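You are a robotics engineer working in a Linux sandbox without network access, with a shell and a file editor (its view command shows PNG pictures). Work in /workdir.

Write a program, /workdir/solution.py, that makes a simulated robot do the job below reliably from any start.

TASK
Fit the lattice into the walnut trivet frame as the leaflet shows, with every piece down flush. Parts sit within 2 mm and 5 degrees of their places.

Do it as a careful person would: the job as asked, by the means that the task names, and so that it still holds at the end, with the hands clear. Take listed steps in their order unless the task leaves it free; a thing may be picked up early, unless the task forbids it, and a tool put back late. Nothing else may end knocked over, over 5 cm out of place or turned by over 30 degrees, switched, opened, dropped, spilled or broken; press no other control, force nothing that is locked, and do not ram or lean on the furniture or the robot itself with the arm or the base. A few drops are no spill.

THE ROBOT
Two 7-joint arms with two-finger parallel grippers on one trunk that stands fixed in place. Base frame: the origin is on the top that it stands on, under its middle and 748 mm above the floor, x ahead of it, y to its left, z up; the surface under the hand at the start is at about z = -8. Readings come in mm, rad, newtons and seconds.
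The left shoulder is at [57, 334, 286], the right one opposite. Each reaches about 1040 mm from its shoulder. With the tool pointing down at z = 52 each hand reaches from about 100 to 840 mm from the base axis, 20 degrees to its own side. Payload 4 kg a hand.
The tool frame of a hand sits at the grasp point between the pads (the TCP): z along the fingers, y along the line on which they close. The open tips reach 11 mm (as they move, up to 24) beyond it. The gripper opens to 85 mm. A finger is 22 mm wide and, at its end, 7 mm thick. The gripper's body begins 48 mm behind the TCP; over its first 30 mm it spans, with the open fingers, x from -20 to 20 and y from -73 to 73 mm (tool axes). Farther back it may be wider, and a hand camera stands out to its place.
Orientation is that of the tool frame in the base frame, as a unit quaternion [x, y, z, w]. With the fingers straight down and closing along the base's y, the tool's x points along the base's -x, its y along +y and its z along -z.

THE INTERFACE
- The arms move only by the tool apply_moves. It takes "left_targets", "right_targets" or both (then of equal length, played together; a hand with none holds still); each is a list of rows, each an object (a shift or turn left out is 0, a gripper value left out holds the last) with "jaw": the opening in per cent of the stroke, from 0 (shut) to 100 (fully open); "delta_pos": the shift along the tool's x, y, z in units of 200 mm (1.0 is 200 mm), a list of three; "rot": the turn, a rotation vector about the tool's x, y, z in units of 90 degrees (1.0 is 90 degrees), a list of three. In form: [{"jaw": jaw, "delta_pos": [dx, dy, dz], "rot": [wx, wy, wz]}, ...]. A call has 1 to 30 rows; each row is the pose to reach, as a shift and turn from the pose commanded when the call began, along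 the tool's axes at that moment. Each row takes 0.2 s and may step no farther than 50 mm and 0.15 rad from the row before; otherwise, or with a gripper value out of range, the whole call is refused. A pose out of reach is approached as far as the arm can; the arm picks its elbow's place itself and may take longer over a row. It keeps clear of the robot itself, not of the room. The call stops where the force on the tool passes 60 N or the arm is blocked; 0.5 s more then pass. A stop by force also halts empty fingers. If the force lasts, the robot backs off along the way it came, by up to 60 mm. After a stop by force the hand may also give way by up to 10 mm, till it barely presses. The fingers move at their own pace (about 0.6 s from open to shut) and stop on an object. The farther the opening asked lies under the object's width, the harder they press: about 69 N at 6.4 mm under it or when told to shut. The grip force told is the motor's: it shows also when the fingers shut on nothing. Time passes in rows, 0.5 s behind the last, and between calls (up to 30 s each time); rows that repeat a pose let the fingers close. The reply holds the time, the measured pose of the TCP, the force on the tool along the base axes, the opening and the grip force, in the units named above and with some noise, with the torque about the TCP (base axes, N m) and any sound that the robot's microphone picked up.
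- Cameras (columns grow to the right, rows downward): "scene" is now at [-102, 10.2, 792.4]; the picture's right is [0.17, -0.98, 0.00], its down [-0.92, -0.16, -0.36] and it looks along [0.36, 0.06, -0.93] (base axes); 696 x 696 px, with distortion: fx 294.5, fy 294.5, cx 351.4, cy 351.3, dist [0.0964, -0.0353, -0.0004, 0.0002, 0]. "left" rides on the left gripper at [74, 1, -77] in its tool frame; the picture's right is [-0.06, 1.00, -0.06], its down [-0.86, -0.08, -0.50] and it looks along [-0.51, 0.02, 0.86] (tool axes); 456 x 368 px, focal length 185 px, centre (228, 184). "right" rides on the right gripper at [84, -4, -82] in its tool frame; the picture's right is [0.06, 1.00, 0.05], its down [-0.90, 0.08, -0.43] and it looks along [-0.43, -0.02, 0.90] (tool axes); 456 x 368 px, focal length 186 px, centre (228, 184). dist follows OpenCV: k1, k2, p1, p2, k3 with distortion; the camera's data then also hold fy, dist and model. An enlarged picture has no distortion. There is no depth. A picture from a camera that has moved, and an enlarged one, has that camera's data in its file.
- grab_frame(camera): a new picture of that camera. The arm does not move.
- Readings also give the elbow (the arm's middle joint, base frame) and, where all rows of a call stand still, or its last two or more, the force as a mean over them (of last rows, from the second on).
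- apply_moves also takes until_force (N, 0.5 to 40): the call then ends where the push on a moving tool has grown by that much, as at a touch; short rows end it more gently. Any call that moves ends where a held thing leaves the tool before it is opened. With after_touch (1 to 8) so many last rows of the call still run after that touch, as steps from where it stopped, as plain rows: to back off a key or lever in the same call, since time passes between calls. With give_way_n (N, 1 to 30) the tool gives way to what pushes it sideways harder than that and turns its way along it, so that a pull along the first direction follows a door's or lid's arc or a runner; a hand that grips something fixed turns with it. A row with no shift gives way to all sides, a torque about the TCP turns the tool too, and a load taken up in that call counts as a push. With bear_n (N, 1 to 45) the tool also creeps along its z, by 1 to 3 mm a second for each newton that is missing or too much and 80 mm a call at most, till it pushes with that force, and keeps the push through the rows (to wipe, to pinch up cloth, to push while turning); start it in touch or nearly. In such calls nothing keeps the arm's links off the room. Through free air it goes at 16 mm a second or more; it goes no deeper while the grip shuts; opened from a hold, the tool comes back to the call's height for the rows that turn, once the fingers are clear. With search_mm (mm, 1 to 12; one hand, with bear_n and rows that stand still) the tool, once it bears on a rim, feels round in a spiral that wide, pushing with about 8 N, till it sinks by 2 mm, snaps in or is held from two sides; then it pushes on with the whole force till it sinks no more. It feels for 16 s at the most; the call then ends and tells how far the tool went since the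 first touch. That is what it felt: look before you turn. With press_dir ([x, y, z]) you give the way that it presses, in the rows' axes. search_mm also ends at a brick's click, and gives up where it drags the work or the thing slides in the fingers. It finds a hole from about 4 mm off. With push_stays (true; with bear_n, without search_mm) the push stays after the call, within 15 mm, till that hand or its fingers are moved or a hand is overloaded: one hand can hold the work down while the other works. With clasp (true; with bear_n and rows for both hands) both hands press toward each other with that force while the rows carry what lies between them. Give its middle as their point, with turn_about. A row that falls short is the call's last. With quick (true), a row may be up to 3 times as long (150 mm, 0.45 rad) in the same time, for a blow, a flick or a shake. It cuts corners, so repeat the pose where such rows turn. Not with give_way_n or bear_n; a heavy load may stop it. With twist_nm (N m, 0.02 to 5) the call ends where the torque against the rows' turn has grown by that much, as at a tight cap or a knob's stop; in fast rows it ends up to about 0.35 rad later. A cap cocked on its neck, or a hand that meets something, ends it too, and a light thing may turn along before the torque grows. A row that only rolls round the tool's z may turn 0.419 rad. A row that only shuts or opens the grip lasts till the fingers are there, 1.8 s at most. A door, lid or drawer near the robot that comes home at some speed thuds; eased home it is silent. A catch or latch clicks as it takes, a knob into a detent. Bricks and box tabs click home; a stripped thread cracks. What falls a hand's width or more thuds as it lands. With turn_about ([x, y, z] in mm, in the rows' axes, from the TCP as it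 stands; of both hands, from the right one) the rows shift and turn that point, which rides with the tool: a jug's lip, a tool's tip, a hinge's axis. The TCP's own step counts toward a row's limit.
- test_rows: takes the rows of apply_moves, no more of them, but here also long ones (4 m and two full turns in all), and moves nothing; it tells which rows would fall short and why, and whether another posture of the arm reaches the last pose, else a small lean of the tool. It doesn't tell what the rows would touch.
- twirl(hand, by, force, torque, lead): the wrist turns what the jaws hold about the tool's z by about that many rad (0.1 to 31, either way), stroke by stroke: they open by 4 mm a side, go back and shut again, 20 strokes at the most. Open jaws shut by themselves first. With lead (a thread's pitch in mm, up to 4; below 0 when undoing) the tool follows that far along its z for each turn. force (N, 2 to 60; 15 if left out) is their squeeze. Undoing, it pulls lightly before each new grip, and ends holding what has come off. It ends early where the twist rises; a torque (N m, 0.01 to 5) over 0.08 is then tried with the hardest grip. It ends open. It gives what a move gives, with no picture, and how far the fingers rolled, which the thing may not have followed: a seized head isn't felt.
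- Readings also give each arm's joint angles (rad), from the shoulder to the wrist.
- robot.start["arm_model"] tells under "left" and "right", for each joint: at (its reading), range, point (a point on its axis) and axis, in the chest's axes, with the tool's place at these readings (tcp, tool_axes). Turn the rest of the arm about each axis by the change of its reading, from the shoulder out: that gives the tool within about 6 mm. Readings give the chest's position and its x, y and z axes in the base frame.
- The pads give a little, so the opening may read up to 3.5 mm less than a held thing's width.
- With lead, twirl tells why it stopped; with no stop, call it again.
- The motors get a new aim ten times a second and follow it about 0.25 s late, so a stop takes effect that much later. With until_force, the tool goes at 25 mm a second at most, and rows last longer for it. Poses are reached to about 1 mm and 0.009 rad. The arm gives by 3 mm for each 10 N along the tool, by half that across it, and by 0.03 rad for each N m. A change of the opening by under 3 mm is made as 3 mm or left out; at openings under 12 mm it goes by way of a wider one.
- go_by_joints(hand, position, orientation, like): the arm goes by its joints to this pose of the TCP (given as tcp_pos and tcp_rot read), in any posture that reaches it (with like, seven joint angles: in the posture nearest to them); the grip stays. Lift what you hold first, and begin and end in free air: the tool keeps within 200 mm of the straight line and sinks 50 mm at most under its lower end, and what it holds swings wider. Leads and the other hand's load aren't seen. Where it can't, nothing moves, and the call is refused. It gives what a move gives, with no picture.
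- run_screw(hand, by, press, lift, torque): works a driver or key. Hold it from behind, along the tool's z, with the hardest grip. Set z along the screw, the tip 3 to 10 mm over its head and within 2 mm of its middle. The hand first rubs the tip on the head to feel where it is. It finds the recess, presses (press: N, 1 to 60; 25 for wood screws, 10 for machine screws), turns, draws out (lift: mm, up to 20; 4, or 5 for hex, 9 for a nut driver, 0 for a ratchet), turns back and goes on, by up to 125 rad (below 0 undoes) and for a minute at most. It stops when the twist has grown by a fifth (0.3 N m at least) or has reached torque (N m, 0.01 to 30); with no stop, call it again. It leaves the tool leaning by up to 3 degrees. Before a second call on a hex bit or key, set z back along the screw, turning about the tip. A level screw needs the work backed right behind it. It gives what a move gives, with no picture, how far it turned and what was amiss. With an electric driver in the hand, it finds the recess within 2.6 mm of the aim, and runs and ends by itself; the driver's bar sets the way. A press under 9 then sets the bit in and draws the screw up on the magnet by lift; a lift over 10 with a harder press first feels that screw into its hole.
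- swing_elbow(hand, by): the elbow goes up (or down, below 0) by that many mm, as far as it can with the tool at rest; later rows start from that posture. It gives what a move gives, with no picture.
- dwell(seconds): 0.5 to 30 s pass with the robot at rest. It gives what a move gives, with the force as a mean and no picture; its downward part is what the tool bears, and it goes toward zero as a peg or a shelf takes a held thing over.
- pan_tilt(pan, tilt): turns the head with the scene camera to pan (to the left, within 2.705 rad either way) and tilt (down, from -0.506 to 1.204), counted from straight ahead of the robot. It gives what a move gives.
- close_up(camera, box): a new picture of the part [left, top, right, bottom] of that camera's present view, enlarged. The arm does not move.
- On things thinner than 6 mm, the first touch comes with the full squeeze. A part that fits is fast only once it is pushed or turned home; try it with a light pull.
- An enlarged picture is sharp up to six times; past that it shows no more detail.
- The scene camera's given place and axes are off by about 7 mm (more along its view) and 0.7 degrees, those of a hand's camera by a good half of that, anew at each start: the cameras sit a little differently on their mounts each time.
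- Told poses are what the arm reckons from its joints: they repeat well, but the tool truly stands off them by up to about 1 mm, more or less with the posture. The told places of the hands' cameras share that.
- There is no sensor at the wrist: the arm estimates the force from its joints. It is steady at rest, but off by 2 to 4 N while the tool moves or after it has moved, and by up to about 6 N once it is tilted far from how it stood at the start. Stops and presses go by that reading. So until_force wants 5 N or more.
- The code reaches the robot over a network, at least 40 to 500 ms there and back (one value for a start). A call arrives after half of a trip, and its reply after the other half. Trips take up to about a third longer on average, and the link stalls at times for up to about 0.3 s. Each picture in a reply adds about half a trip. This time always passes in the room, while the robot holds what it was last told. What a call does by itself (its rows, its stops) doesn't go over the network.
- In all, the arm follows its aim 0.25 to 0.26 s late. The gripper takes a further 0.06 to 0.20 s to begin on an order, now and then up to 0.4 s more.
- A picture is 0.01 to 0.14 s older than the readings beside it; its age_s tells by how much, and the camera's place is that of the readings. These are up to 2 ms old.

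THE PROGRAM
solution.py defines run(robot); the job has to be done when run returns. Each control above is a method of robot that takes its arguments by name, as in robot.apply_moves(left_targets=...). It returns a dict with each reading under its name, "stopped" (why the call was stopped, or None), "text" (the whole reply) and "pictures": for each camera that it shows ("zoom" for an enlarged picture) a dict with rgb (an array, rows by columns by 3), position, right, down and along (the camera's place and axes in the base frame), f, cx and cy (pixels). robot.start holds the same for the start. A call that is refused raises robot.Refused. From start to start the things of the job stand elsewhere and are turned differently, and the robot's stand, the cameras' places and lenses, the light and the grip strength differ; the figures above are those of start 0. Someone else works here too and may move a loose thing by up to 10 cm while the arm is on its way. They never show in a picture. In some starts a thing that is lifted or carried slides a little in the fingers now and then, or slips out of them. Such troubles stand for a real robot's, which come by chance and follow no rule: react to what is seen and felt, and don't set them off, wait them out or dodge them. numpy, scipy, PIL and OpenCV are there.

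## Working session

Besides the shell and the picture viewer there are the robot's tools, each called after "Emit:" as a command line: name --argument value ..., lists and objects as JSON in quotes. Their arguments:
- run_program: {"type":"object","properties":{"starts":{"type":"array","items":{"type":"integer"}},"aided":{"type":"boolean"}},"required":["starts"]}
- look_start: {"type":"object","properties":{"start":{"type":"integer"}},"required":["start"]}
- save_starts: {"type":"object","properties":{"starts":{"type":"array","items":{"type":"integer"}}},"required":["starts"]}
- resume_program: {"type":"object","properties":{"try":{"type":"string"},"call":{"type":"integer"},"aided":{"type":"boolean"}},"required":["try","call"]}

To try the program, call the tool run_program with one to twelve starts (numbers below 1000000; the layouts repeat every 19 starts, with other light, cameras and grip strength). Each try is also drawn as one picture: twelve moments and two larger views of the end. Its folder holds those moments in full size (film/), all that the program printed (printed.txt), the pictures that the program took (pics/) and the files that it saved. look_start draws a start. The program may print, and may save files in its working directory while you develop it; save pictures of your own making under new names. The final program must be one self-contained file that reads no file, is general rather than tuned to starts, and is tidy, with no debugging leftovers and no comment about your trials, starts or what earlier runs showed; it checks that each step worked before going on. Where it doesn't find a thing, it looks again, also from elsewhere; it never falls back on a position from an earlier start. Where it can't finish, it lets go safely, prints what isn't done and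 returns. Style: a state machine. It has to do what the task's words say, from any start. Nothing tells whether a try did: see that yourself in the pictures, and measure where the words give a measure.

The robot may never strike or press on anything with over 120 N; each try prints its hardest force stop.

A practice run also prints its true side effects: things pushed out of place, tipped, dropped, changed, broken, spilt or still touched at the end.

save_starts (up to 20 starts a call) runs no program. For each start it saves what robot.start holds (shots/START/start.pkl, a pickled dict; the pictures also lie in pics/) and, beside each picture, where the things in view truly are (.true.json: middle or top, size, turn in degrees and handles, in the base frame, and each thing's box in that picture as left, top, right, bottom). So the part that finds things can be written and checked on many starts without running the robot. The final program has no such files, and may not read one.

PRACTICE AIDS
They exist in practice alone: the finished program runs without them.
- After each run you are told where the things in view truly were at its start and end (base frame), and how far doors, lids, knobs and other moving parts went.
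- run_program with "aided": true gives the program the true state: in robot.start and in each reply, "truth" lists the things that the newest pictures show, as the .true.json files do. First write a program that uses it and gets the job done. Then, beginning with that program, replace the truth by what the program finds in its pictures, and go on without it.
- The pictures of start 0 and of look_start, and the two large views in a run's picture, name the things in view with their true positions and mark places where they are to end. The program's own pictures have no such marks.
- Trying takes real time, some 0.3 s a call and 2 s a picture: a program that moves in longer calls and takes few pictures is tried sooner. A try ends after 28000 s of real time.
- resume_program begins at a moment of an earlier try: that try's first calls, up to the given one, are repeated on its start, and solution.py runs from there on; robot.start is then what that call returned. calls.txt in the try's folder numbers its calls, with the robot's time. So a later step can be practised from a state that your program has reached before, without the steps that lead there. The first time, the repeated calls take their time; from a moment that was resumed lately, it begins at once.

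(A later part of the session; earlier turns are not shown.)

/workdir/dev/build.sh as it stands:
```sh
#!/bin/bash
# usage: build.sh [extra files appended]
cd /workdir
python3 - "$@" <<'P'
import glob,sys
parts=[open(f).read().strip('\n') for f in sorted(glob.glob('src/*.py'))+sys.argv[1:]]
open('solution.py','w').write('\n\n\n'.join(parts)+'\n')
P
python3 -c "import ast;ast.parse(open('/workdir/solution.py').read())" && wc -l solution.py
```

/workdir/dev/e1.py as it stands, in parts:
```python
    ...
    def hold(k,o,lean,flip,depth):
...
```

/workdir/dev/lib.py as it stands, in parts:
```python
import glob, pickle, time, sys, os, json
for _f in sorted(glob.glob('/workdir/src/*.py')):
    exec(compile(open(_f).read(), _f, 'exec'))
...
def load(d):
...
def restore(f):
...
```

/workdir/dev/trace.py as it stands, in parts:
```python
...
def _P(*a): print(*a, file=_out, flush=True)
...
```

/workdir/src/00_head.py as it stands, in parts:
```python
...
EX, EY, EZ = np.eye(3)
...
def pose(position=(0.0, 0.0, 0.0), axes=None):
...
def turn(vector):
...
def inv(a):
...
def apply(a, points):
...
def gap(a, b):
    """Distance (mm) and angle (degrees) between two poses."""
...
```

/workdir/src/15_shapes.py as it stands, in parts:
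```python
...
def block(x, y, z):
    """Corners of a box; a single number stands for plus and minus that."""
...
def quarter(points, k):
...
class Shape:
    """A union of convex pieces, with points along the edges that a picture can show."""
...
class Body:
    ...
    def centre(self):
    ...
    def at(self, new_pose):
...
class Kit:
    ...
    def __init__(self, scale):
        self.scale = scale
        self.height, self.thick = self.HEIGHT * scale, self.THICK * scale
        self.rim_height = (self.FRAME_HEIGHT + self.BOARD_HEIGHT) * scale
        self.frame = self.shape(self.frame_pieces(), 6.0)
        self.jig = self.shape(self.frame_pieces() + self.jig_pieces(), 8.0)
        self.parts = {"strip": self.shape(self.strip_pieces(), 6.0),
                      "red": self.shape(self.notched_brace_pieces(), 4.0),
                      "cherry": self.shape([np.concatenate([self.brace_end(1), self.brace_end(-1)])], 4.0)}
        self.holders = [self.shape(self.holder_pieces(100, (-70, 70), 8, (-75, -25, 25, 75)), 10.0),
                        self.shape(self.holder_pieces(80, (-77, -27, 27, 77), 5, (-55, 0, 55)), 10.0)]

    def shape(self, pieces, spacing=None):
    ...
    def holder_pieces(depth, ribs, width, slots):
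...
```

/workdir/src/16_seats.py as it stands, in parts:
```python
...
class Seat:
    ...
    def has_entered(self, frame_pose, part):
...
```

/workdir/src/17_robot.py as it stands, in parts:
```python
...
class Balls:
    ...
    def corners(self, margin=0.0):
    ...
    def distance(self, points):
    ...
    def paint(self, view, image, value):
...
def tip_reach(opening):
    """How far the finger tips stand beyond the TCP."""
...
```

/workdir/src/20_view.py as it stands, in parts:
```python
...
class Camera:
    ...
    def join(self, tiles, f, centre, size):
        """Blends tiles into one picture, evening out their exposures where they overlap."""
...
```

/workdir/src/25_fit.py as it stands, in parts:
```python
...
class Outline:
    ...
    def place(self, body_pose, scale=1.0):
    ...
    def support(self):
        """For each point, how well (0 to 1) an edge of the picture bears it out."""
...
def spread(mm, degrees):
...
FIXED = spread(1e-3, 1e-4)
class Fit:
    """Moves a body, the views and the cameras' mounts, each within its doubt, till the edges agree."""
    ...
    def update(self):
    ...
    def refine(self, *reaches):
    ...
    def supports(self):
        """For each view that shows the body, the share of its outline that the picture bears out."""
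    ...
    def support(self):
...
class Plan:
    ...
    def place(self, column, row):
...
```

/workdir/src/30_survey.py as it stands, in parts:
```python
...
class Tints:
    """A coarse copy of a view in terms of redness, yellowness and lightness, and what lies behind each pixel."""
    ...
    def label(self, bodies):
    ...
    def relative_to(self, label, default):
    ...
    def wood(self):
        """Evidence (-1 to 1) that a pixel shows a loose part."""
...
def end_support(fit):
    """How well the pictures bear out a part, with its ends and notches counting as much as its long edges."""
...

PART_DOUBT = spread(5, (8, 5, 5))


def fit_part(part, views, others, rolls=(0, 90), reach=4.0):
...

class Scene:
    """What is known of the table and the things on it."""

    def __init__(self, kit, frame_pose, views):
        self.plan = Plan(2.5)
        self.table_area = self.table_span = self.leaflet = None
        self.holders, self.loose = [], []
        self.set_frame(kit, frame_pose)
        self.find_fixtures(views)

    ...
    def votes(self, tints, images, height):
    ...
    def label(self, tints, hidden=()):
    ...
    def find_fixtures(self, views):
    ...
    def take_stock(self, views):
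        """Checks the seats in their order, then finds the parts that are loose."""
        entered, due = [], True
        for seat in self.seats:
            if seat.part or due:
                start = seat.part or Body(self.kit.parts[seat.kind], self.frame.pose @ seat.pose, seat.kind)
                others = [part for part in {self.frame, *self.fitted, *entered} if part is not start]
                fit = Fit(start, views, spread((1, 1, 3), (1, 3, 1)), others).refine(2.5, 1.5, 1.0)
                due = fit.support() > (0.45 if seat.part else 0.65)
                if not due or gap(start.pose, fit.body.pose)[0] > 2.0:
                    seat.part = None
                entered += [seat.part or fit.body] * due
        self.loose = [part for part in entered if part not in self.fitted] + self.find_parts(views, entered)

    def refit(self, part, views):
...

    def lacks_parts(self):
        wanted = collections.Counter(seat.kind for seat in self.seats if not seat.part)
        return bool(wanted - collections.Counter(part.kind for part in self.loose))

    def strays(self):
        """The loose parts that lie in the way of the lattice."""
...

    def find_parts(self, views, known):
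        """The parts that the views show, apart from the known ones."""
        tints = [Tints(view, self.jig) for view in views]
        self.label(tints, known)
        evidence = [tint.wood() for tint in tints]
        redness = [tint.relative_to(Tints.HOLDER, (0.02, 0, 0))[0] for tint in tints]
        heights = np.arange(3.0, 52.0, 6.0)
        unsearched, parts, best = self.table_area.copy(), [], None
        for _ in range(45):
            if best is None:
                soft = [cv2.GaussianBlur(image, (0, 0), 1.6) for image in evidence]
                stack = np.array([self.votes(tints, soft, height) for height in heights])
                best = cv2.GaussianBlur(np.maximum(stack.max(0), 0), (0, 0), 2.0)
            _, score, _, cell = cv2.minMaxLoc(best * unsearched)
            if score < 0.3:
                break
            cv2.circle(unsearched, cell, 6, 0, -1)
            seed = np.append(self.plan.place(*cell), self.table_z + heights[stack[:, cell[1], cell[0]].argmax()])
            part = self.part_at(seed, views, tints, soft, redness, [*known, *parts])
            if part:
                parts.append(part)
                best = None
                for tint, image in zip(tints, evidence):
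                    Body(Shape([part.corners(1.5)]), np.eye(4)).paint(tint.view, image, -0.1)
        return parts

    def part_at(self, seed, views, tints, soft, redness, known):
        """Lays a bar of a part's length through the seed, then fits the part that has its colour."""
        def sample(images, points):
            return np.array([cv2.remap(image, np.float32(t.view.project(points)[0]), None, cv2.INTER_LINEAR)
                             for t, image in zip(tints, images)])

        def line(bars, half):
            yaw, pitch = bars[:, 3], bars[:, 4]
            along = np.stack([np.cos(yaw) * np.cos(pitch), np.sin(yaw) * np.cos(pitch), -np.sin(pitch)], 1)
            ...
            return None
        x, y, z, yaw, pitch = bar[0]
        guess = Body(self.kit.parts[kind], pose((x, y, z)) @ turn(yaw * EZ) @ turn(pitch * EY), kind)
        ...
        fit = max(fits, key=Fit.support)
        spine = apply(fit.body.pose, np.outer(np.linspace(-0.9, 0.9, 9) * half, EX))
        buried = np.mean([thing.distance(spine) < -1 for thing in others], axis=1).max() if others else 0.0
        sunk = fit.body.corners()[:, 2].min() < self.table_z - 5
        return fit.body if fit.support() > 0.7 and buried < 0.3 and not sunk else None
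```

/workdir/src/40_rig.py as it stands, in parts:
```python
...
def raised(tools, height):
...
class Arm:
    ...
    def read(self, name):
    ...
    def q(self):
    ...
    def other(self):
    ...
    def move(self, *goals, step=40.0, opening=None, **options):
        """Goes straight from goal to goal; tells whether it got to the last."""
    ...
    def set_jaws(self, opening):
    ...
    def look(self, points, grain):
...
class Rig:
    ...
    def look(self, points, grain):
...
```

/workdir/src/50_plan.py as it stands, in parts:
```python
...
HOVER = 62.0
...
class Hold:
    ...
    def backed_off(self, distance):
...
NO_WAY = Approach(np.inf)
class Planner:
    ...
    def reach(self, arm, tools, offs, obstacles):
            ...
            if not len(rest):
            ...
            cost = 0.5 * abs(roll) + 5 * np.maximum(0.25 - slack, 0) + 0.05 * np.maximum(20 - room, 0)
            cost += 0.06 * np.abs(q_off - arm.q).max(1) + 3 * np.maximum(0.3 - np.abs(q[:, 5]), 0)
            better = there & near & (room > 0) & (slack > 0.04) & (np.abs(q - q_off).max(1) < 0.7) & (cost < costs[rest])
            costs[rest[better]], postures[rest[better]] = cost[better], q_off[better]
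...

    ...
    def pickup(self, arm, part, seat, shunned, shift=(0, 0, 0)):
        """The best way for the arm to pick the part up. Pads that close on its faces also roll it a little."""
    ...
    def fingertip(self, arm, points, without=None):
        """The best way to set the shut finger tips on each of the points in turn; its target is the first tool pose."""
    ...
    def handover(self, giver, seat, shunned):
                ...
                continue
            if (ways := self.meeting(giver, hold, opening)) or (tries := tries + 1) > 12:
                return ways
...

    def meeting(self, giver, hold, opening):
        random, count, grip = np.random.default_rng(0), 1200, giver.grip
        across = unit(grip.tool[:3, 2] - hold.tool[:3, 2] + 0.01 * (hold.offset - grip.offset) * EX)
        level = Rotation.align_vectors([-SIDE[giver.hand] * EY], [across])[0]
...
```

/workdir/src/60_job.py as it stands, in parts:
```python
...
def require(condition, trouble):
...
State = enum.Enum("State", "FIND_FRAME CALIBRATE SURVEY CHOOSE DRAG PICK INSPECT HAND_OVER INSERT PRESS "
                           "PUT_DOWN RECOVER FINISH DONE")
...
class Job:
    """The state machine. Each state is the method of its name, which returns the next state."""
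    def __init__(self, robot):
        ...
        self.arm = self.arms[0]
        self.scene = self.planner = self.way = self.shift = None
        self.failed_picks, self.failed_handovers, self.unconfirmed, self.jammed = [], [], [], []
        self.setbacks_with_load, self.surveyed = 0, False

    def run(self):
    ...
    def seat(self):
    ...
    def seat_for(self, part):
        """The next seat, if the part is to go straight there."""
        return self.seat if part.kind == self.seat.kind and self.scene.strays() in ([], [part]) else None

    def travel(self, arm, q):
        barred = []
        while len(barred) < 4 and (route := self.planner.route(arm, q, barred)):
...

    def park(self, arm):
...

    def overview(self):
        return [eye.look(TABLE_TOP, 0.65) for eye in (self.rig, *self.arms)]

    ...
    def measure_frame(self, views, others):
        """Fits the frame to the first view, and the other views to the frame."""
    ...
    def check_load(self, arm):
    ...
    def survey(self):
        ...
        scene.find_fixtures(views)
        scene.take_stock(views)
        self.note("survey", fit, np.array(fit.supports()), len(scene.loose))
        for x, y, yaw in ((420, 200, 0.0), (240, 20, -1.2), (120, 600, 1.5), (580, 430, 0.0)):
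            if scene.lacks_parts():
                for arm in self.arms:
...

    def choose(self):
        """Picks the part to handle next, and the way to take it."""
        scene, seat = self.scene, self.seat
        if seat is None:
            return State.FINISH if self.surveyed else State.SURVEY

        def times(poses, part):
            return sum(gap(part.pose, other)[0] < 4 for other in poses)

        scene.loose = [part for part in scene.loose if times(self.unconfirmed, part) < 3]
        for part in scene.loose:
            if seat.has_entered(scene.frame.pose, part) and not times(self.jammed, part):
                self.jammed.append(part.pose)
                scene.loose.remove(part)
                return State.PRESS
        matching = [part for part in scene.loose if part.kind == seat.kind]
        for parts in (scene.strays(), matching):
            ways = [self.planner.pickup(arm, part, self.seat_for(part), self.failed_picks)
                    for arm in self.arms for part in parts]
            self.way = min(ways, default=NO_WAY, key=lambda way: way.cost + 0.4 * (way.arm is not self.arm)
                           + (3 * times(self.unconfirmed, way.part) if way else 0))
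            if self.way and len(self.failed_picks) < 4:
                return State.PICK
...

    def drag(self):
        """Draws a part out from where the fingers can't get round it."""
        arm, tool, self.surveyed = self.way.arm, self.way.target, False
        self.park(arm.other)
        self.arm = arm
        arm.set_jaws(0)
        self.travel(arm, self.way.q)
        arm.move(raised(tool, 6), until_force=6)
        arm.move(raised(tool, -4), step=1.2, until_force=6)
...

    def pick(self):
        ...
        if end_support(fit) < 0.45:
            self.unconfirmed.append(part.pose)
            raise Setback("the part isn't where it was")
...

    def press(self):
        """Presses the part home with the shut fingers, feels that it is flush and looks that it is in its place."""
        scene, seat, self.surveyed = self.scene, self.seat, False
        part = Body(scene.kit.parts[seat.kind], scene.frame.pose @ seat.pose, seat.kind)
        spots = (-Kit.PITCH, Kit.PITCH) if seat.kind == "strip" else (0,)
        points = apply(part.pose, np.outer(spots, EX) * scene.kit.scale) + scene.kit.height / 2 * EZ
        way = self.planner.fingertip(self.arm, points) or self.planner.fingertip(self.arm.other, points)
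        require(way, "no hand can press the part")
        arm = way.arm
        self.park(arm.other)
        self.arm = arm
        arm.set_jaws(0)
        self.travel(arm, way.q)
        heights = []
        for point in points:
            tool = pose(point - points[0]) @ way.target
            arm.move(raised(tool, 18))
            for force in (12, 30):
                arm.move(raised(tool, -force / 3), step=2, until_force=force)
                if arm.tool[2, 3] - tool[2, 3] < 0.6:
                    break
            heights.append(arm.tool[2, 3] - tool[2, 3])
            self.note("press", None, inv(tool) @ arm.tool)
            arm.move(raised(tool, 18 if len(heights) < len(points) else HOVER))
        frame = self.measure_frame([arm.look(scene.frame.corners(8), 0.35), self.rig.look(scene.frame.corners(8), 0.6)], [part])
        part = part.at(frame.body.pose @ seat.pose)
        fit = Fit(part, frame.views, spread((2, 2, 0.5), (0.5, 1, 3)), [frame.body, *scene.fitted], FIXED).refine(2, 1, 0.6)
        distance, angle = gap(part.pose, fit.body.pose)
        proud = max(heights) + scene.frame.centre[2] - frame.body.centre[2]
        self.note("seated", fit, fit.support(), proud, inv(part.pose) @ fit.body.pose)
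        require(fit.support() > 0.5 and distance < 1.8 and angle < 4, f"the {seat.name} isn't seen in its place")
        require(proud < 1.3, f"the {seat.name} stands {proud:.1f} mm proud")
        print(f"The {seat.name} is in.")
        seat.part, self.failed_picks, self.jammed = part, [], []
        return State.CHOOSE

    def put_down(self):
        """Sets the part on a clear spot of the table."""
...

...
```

```bash
cd /workdir && cat > /tmp/a.py <<'E'
import json,glob,cv2,numpy as np
ims=[]
for s in [1900, 3801, 5702, 7603, 9504, 11405, 13306, 15207, 17108, 190000, 380001, 570002]:
    T=json.load(open(f'shots/{s}/pics/000_scene.true.json'))
    if isinstance(T,dict): T=T.get('things',list(T.values())[0])
    t=[t for t in T if 'leaflet' in t['name']][0]; b=np.int32(t['box'])
    im=cv2.imread(f'shots/{s}/pics/000_scene.png')[max(b[1]-3,0):b[3]+3,max(b[0]-3,0):b[2]+3]
    ims.append(cv2.resize(im,(480,360),interpolation=cv2.INTER_CUBIC))
cv2.imwrite('pics/m.png',np.vstack([np.hstack(ims[i:i+4]) for i in (0,4,8)]))
E
python3 /tmp/a.py
```

```text
(no output)
```

View /workdir/pics/m.png

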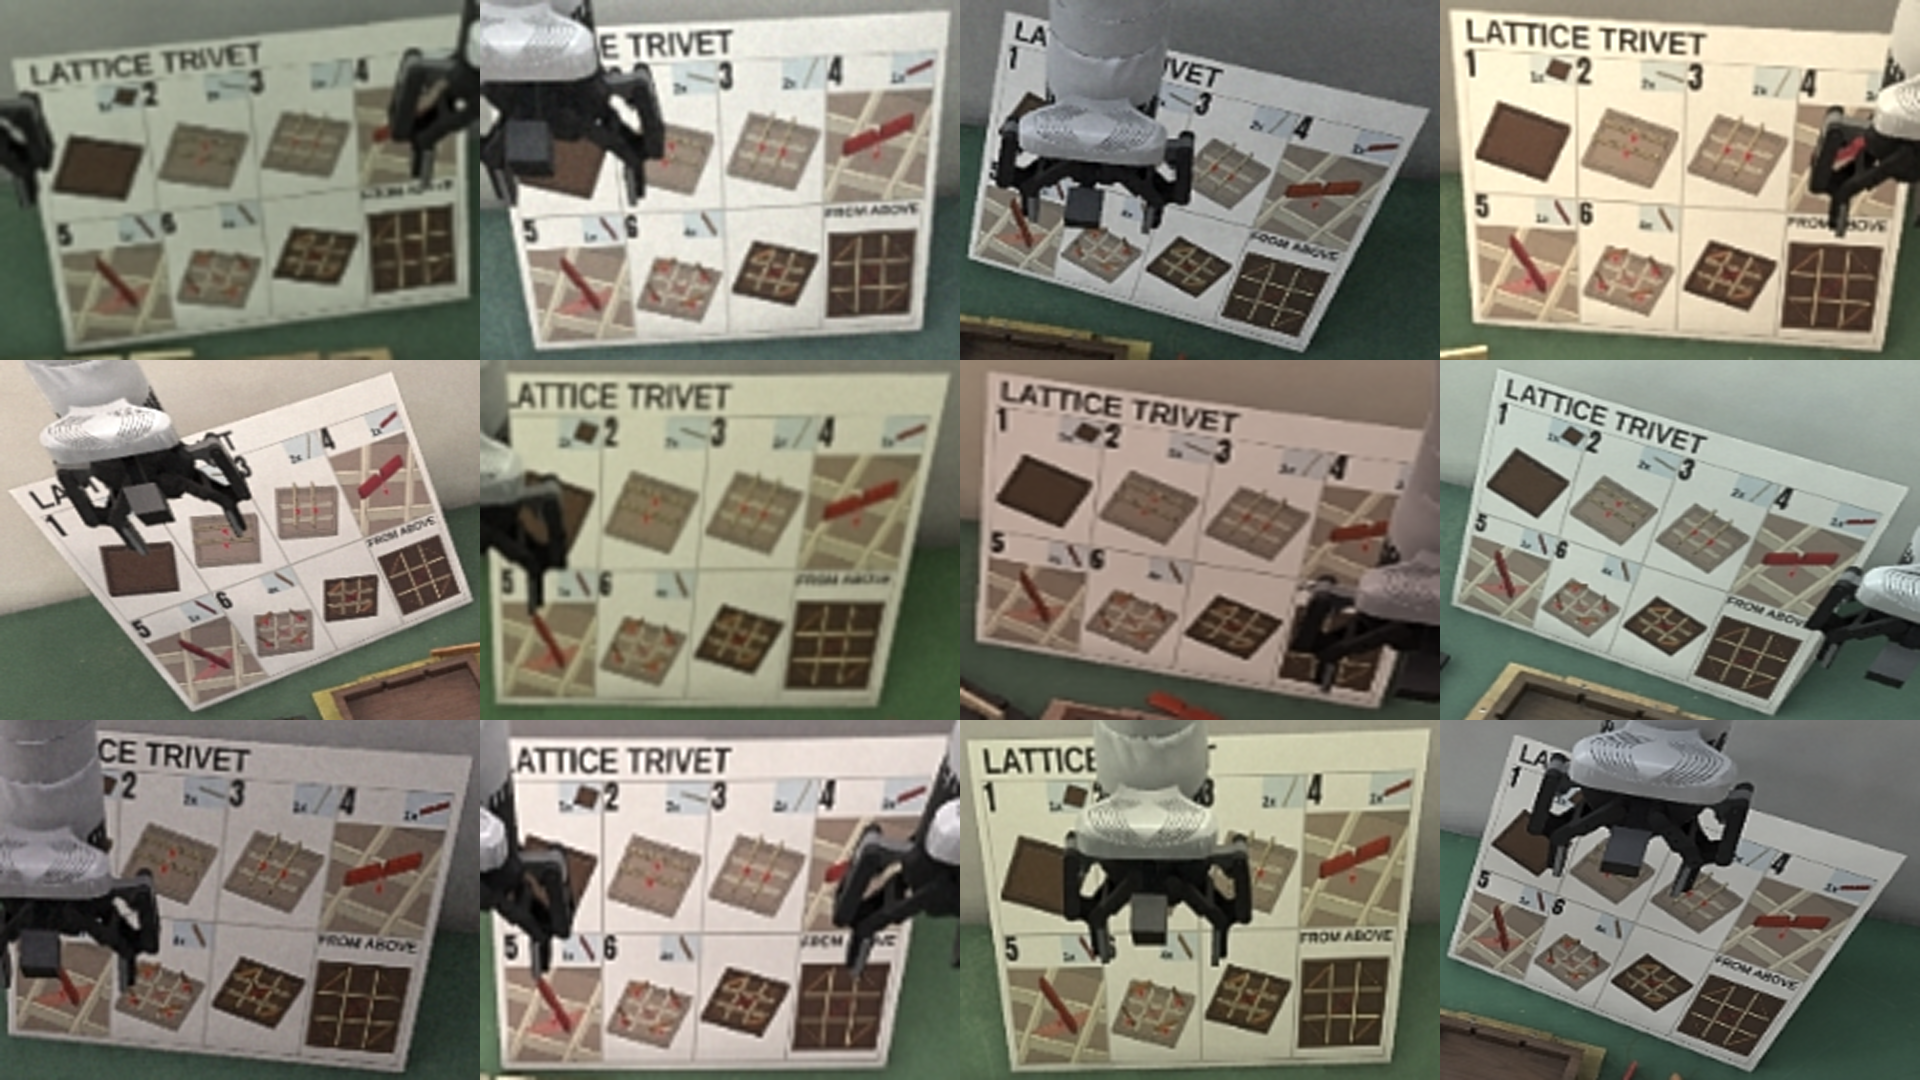

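```bash
cd /workdir && cp -r src /tmp/src_012 && python3 - <<'E'
import re
def sub(f,a,b):
    s=open(f).read(); assert s.count(a)==1,(f,a,s.count(a)); open(f,'w').write(s.replace(a,b))
S='src/30_survey.py'
sub(S,'''        unsearched, parts, best = self.table_area.copy(), [], None
''','''        unsearched, supports, best = self.table_area.copy(), {}, None
''')
sub(S,'''            part = self.part_at(seed, views, tints, soft, redness, [*known, *parts])
            if part:
                parts.append(part)
                best = None
                for tint, image in zip(tints, evidence):
                    Body(Shape([part.corners(1.5)]), np.eye(4)).paint(tint.view, image, -0.1)
        return parts
''','''            if fit := self.part_at(seed, views, tints, soft, redness, [*known, *supports]):
                supports[fit.body], best = fit.support(), None
                for tint, image in zip(tints, evidence):
                    Body(Shape([fit.body.corners(1.5)]), np.eye(4)).paint(tint.view, image, -0.1)
        due, parts = kinds_of(self.seats) - kinds_of(known), []
        for part in sorted(supports, key=supports.get, reverse=True):
            if kinds_of(parts)[part.kind] < due[part.kind] or supports[part] > 0.84:
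                parts.append(part)
        return parts
''')
sub(S,'''        spine = apply(fit.body.pose, np.outer(np.linspace(-0.9, 0.9, 9) * half, EX))
        buried = np.mean([thing.distance(spine) < -1 for thing in others], axis=1).max() if others else 0.0
        sunk = fit.body.corners()[:, 2].min() < self.table_z - 5
        return fit.body if fit.support() > 0.7 and buried < 0.3 and not sunk else None
''','''        core = apply(fit.body.pose, block(np.linspace(-0.9, 0.9, 9) * half, (0,), (-4, 0, 4)))
        buried = max((np.mean(thing.distance(core) < -0.3) for thing in others), default=0.0)
        sunk = fit.body.corners()[:, 2].min() < self.table_z - 5
        return fit if fit.support() > 0.7 and buried < 0.3 and not sunk else None
''')
sub(S,'''        wanted = collections.Counter(seat.kind for seat in self.seats if not seat.part)
        return bool(wanted - collections.Counter(part.kind for part in self.loose))
''','''        return bool(kinds_of(self.seats) - kinds_of(self.fitted) - kinds_of(self.loose))
''')
sub(S,'''class Scene:
''','''def kinds_of(things):
    return collections.Counter(thing.kind for thing in things)


class Scene:
''')
P='src/50_plan.py'
sub(P,'''            cost += 0.06 * np.abs(q_off - arm.q).max(1) + 3 * np.maximum(0.3 - np.abs(q[:, 5]), 0)
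''','''            cost += 3 * np.maximum(0.3 - np.abs(q[:, 5]), 0) + 2 * np.maximum(np.abs(q_off[:, 4]) - 1.7, 0)
            cost += 0.06 * np.abs(q_off - arm.q).max(1)
''')
sub(P,"self.meeting(giver, hold, opening))","self.meeting(giver, hold, opening, len(shunned)))")
sub(P,'''    def meeting(self, giver, hold, opening):
        random, count, grip = np.random.default_rng(0), 1200, giver.grip
''','''    def meeting(self, giver, hold, opening, attempt):
        """A pose of the part, low over the table, at which both hands have room for their holds."""
        random, count, grip = np.random.default_rng(attempt), 1200, giver.grip
''')
E
cat > /tmp/a.py <<'E'
exec(open('/workdir/dev/lib.py').read())
from multiprocessing import Pool
def one(f):
    job,D=restore(f); sc=job.scene; V=D['VF']
    log=[]; pa=Scene.part_at
    def wrap(self,*a):
        r=pa(self,*a)
        if r: log.append(r)
        return r
    sc.part_at=wrap.__get__(sc)
    sc.find_fixtures(V); sc.take_stock(V)
    return f.split('runs/')[1][4:-11], len(sc.fitted),len(sc.loose), len(log),' '.join('%s%.2f/%.2f'%(r.body.kind[0],r.support(),end_support(r)) for r in sorted(log,key=Fit.support)[:3]), [p.centre.round() for p in sc.strays()]
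if __name__=='__main__':
    cv2.setNumThreads(1)
    with Pool(os.cpu_count()) as p:
        for r in p.map(one,sorted(glob.glob('/workdir/runs/012_*/n*_survey.pkl'))): print(*r)
E
nproc; time OMP_NUM_THREADS=1 OPENBLAS_NUM_THREADS=1 python3 /tmp/a.py
```

```text
2
start1/n001 0 10 10 r0.87/0.85 r0.88/0.87 c0.88/0.86 []
start1/n097 10 0 0  []
start19/n001 0 10 10 c0.88/0.85 r0.88/0.86 c0.89/0.86 []
start19/n097 10 0 0  []
start2/n001 0 10 10 r0.89/0.87 r0.90/0.87 c0.91/0.88 []
start2/n097 10 0 0  []
start22/n001 0 10 10 c0.82/0.81 r0.86/0.84 r0.86/0.84 []
start22/n006 0 10 10 s0.77/0.79 c0.83/0.82 r0.85/0.84 []
start22/n026 1 9 9 c0.84/0.83 r0.86/0.84 c0.86/0.84 []
start22/n117 10 0 0  []
start23/n001 0 10 10 c0.83/0.83 r0.85/0.82 c0.87/0.86 []
start23/n006 0 10 10 c0.83/0.83 r0.84/0.82 c0.85/0.84 []
start23/n048 3 7 6 c0.82/0.82 r0.83/0.80 c0.87/0.86 []
start23/n108 10 0 0  []
start27/n001 0 10 10 c0.75/0.75 c0.84/0.81 c0.85/0.83 []
start27/n096 9 1 1 c0.80/0.79 []
start27/n112 10 0 0  []
start3/n001 0 10 10 s0.84/0.82 r0.87/0.86 c0.88/0.87 []
start3/n005 0 10 10 s0.84/0.83 r0.88/0.86 r0.88/0.86 []
start3/n106 10 0 0  []
start4/n001 0 10 10 c0.85/0.86 r0.86/0.84 c0.89/0.87 []
start4/n035 3 7 7 c0.86/0.86 r0.88/0.86 c0.89/0.88 []
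start4/n101 10 0 0  []
start5/n001 0 10 10 c0.75/0.73 c0.75/0.76 r0.83/0.82 []
start5/n025 2 8 8 c0.74/0.75 c0.75/0.73 r0.80/0.79 []
start5/n073 6 4 4 c0.74/0.72 c0.75/0.76 c0.81/0.78 []
start5/n115 9 1 1 c0.75/0.73 []
start5/n131 10 0 0  []
start6/n001 0 10 10 c0.78/0.76 r0.81/0.78 r0.82/0.80 []
start6/n107 9 1 1 c0.86/0.82 []
start6/n123 10 0 1 s0.74/0.57 []
start7/n001 0 10 10 s0.82/0.83 c0.85/0.84 r0.87/0.85 []
start7/n093 9 1 1 c0.89/0.86 []
start7/n104 10 0 1 c0.71/0.59 []
start8/n001 0 10 10 c0.83/0.80 c0.84/0.82 c0.86/0.83 []
start8/n015 1 9 9 c0.83/0.81 c0.83/0.81 c0.86/0.84 []
start8/n072 6 4 4 c0.78/0.77 c0.82/0.80 c0.83/0.81 []
start8/n091 7 2 2 c0.80/0.78 c0.83/0.81 []
start8/n109 8 1 1 c0.86/0.83 []
start8/n143 10 0 0  []
real	3m51.539s
user	7m9.355s
sys	0m4.692s
```

```bash
cd /workdir && cat > dev/ed.py <<'E'
def sub(f,a,b):
    f='/workdir/src/'+f
    s=open(f).read(); assert s.count(a)==1,(f,a,s.count(a)); open(f,'w').write(s.replace(a,b))
E
python3 - <<'E'
exec(open('/workdir/dev/ed.py').read())
S='30_survey.py'
s=open('/workdir/src/'+S).read()
a=s.index('    def find_parts('); b=s.index('    def part_at(')
s=s[:a]+'''    def find_parts(self, views, known):
        """What may be parts, apart from the known ones, and how well the views bear each out."""
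        tints = [Tints(view, self.jig) for view in views]
        self.label(tints, known)
        evidence = [tint.wood() for tint in tints]
        redness = [tint.relative_to(Tints.HOLDER, (0.02, 0, 0))[0] for tint in tints]
        heights = np.arange(3.0, 52.0, 6.0)
        unsearched, supports, best = self.table_area.copy(), {}, None
        for _ in range(45):
            if best is None:
                soft = [cv2.GaussianBlur(image, (0, 0), 1.6) for image in evidence]
                stack = np.array([self.votes(tints, soft, height) for height in heights])
                best = cv2.GaussianBlur(np.maximum(stack.max(0), 0), (0, 0), 2.0)
            _, score, _, cell = cv2.minMaxLoc(best * unsearched)
            if score < 0.3:
                break
            cv2.circle(unsearched, cell, 6, 0, -1)
            seed = np.append(self.plan.place(*cell), self.table_z + heights[stack[:, cell[1], cell[0]].argmax()])
            if fit := self.part_at(seed, views, tints, soft, redness, known):
                supports[fit.body] = end_support(fit)
                if supports[fit.body] > SURE:
                    known, best = [*known, fit.body], None
                    for tint, image in zip(tints, evidence):
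                        Body(Shape([fit.body.corners(1.5)]), np.eye(4)).paint(tint.view, image, -0.1)
        return supports

'''+s[b:]
open('/workdir/src/'+S,'w').write(s)
sub(S,"fit.support() > 0.7 and buried","end_support(fit) > 0.5 and buried")
sub(S,'''PART_DOUBT = spread(5, (8, 5, 5))
''','''PART_DOUBT = spread(5, (8, 5, 5))
SURE = 0.68
''')
sub(S,'''        self.loose = [part for part in entered if part not in self.fitted] + self.find_parts(views, entered)
''','''        supports, parts = self.find_parts(views, entered), list(entered)
        for part in sorted(supports, key=supports.get, reverse=True):
            wanted = part.kind in kinds_of(self.seats) - kinds_of(parts) or supports[part] > 0.82
            distinct = all(other.distance(part.centre) > 1 for other in parts)
            if wanted and distinct and count_at(self.unconfirmed, part) < (3 if supports[part] > SURE else 1):
                parts.append(part)
        self.loose = [part for part in parts if part not in self.fitted]
        return not kinds_of(self.seats) - kinds_of(part for part in parts if supports.get(part, 1.0) > SURE)
''')
sub(S,'''"""Checks the seats in their order, then finds the parts that are loose."""''','''"""Checks the seats in their order and finds the loose parts; tells whether it is sure of every part."""''')
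sub(S,'''    def lacks_parts(self):
        return bool(kinds_of(self.seats) - kinds_of(self.fitted) - kinds_of(self.loose))

''','')
sub(S,'''class Scene:
''','''def count_at(poses, part):
    return sum(gap(part.pose, other)[0] < 4 for other in poses)


class Scene:
''')
sub(S,"self.holders, self.loose = [], []","self.holders, self.loose, self.unconfirmed = [], [], []")
J='60_job.py'
sub(J,'''        self.scene = self.planner = self.way = self.shift = None
        self.failed_picks, self.failed_handovers, self.unconfirmed, self.jammed = [], [], [], []
        self.setbacks_with_load, self.surveyed = 0, False
''','''        self.scene = self.planner = self.way = self.shift = None
        self.failed_picks, self.failed_handovers, self.jammed, self.in_the_way = [], [], [], []
        self.setbacks_with_load, self.surveyed = 0, False
''')
sub(J,"self.scene.strays() in ([], [part])","self.in_the_way in ([], [part])")
sub(J,'''        scene.take_stock(views)
        self.note("survey"''','''        complete = scene.take_stock(views)
        self.note("survey"''')
sub(J,"            if scene.lacks_parts():","            if not complete:")
sub(J,'''                scene.take_stock(views)
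''','''                complete = scene.take_stock(views)
''')
sub(J,'''
        def times(poses, part):
            return sum(gap(part.pose, other)[0] < 4 for other in poses)

        scene.loose = [part for part in scene.loose if times(self.unconfirmed, part) < 3]
''','')
sub(J,"not times(self.jammed, part)","not count_at(self.jammed, part)")
sub(J,'''        matching = [part for part in scene.loose if part.kind == seat.kind]
        for parts in (scene.strays(), matching):
''','''        strays, matching = scene.strays(), [part for part in scene.loose if part.kind == seat.kind]
        for self.in_the_way, parts in ((strays, strays), ([], matching)):
''')
sub(J,"3 * times(self.unconfirmed, way.part)","3 * count_at(scene.unconfirmed, way.part)")
sub(J,"self.unconfirmed.append(part.pose)","self.scene.unconfirmed.append(part.pose)")
E
grep -n "seat_for" src/*.py
```

```text
src/60_job.py:49:    def seat_for(self, part):
src/60_job.py:214:            ways = [self.planner.pickup(arm, part, self.seat_for(part), self.failed_picks)
src/60_job.py:221:                way, self.shift = self.planner.drag(part, self.seat_for(part))
src/60_job.py:284:        if not self.seat_for(arm.load):
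```

```bash
cd /workdir && python3 - <<'E'
exec(open('/workdir/dev/ed.py').read())
J='60_job.py'
s=open('/workdir/src/'+J).read()
a=s.index('    def choose('); b=s.index('    def drag(')
s=s[:a]+'''    def choose(self):
        """Picks the part to handle next: first what lies in the way of the lattice, then one for the next seat."""
        scene, seat = self.scene, self.seat
        if seat is None:
            return State.FINISH if self.surveyed else State.SURVEY
        for part in scene.loose:
            if seat.has_entered(scene.frame.pose, part) and not count_at(self.jammed, part):
                self.jammed.append(part.pose)
                scene.loose.remove(part)
                return State.PRESS
        self.in_the_way = scene.strays()
        if state := self.plan_fetch(self.in_the_way):
            return state
        self.in_the_way, matching = [], [part for part in scene.loose if part.kind == seat.kind]
        if state := self.plan_fetch(matching):
            return state
        if not self.surveyed:
            return State.SURVEY
        print(f"No part for the {seat.name} can be {'reached' if matching else 'found'}.")
        return State.FINISH

'''+s[b:]
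a=s.index('    def press('); b=s.index('    def put_down(')
s=s[:a]+'''    def press(self):
        """Feels the rim's height with the shut fingers, presses the part down to it and looks that it is in place."""
        scene, seat, kit, self.surveyed = self.scene, self.seat, self.scene.kit, False
        part = Body(kit.parts[seat.kind], scene.frame.pose @ seat.pose, seat.kind)
        tops = apply(part.pose, kit.press_spots[seat.kind]) + kit.height / 2 * EZ
        rims = sorted(apply(scene.frame.pose, kit.rim_spots), key=lambda spot: np.linalg.norm(spot - tops[0]))
        for rim, arm in itertools.product(rims, (self.arm, self.arm.other)):
            if way := self.planner.fingertip(arm, [rim, *tops]):
                break
        require(way, "no hand can press the part")
        self.set_out(way, 0)
        heights = []
        for tool in (pose(point - rim) @ way.target for point in (rim, *tops)):
            arm.move(raised(tool, 20))
            for force in (12, 30):
                arm.move(raised(tool, -2 - force / 3), step=2, until_force=force)
                if not heights or arm.tool[2, 3] - heights[0] < 0.7:
                    break
            heights.append(arm.tool[2, 3])
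            self.note("press", None, inv(tool) @ arm.tool)
            arm.move(raised(tool, 20 if len(heights) <= len(tops) else HOVER))
        proud = max(heights[1:]) - heights[0]
        corners = scene.frame.corners(8)
        frame = self.measure_frame([arm.look(corners, 0.35), self.rig.look(corners, 0.6)], [part])
        part = part.at(frame.body.pose @ seat.pose)
        fit = Fit(part, frame.views, spread((2, 2, 0.5), (0.5, 1, 3)), [frame.body, *scene.fitted], FIXED)
        distance, angle = gap(part.pose, fit.refine(2, 1, 0.6).body.pose)
        self.note("seated", fit, fit.support(), proud, inv(part.pose) @ fit.body.pose)
        require(fit.support() > 0.5 and distance < 1.8 and angle < 4, f"the {seat.name} isn't seen in its place")
        require(abs(proud) < 1.5, f"the {seat.name} is {proud:.1f} mm off the rim's height")
        print(f"The {seat.name} is in.")
        seat.part, self.failed_picks, self.jammed = part, [], []
        return State.CHOOSE

'''+s[b:]
open('/workdir/src/'+J,'w').write(s)
sub(J,'''    def travel(self, arm, q):
''','''    def plan_fetch(self, parts):
        """Settles the way to get one of the parts, and gives the state that does it; None if there is no way."""
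        ways = [self.planner.pickup(arm, part, self.seat_for(part), self.failed_picks)
                for arm in self.arms for part in parts]
        self.way = min(filter(None, ways), default=NO_WAY, key=lambda way: (
            way.cost + 0.4 * (way.arm is not self.arm) + 3 * count_at(self.scene.unconfirmed, way.part)))
        if not self.way or len(self.failed_picks) >= 4:
            for part in parts:
                way, self.shift = self.planner.drag(part, self.seat_for(part))
                if way:
                    self.way, self.failed_picks = way, []
                    return State.DRAG
        return State.PICK if self.way else None

    def travel(self, arm, q):
''')
sub(J,'''    def overview(self):
''','''    def set_out(self, way, opening):
        """Takes the other arm clear and brings the way's arm to where its approach begins."""
        self.park(way.arm.other)
        self.arm = way.arm
        self.arm.set_jaws(opening)
        self.travel(self.arm, way.q)

    def overview(self):
''')
sub(J,'''        self.park(arm.other)
        self.arm = arm
        arm.set_jaws(0)
        self.travel(arm, self.way.q)
''','''        self.set_out(self.way, 0)
''')
sub(J,'''        self.park(arm.other)
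        self.arm = arm
        arm.set_jaws(way.opening)
        self.travel(arm, way.q)
''','''        self.set_out(way, way.opening)
''')
sub(J,'''        if arm.move(target @ hold.backed_off(32), step=20) and arm.move(target @ hold.backed_off(4 * hold.to_ground), until_force=7) \\
                and hold.to_ground:
            arm.move(target @ hold.backed_off(-3), step=1.2, until_force=6)
            self.note("touch", None, inv(target @ hold.tool) @ arm.tool)
            arm.move(raised(arm.aim, 0.8 + tip_reach(hold.width) - tip_reach(way.opening)))
        self.note("at", None, inv(target @ hold.tool) @ arm.tool)
        require(gap(arm.tool, target @ hold.tool)[0] < 2.8, "the fingers met something on the way down")
''','''        require(arm.move(target @ hold.backed_off(32), step=20), "the hand didn't get over the part")
        if arm.move(target @ hold.backed_off(4 * hold.to_ground), until_force=7) and hold.to_ground:
            arm.move(target @ hold.backed_off(-3), step=1.2, until_force=6)
        self.note("at", None, inv(target @ hold.tool) @ arm.tool)
        require(gap(arm.tool, target @ hold.backed_off(-1))[0] < 3.8, "the fingers met something on the way down")
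''')
K='15_shapes.py'
sub(K,'''        self.holders = [self.shape(self.holder_pieces(100''','''        self.rim_spots = scale * np.concatenate([quarter(block((-62, 0, 62), (98,), (0,)), k) for k in range(4)])
        self.press_spots = {kind: scale * block((-62, 62) if kind == "strip" else (0,), (0,), (0,))
                            for kind in self.parts}
        self.holders = [self.shape(self.holder_pieces(100''')
E
cat > dev/sab.py <<'E'
_insert = Job.insert
_done = set(); _rng = None
def _ins(job):
    global _rng
    if _rng is None:
        _rng = np.random.default_rng(int(abs(job.scene.frame.centre[0] * 100)))
        _done.update(set(range(10)) - set(_rng.choice(10, 3, replace=False).tolist()))
    k = len(job.scene.fitted)
    if k not in _done:
        _done.add(k); arm = job.arm
        job.park(arm.other); job.travel(arm, job.way.q)
        d = _rng.uniform(-25, 25, 3) * (1, 1, 0); d[0] -= 8
        arm.move(pose(d + 12 * EZ) @ arm.aim @ turn(_rng.uniform(-0.35, 0.35) * EZ))
        _P('SABOTAGE', job.seat.name)
        arm.set_jaws(14); arm.set_jaws(0)
        job.check_load(arm)
    return _insert(job)
Job.insert = _ins
E
dev/build.sh dev/trace.py dev/sab.py
```

```text
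2046 solution.py
```

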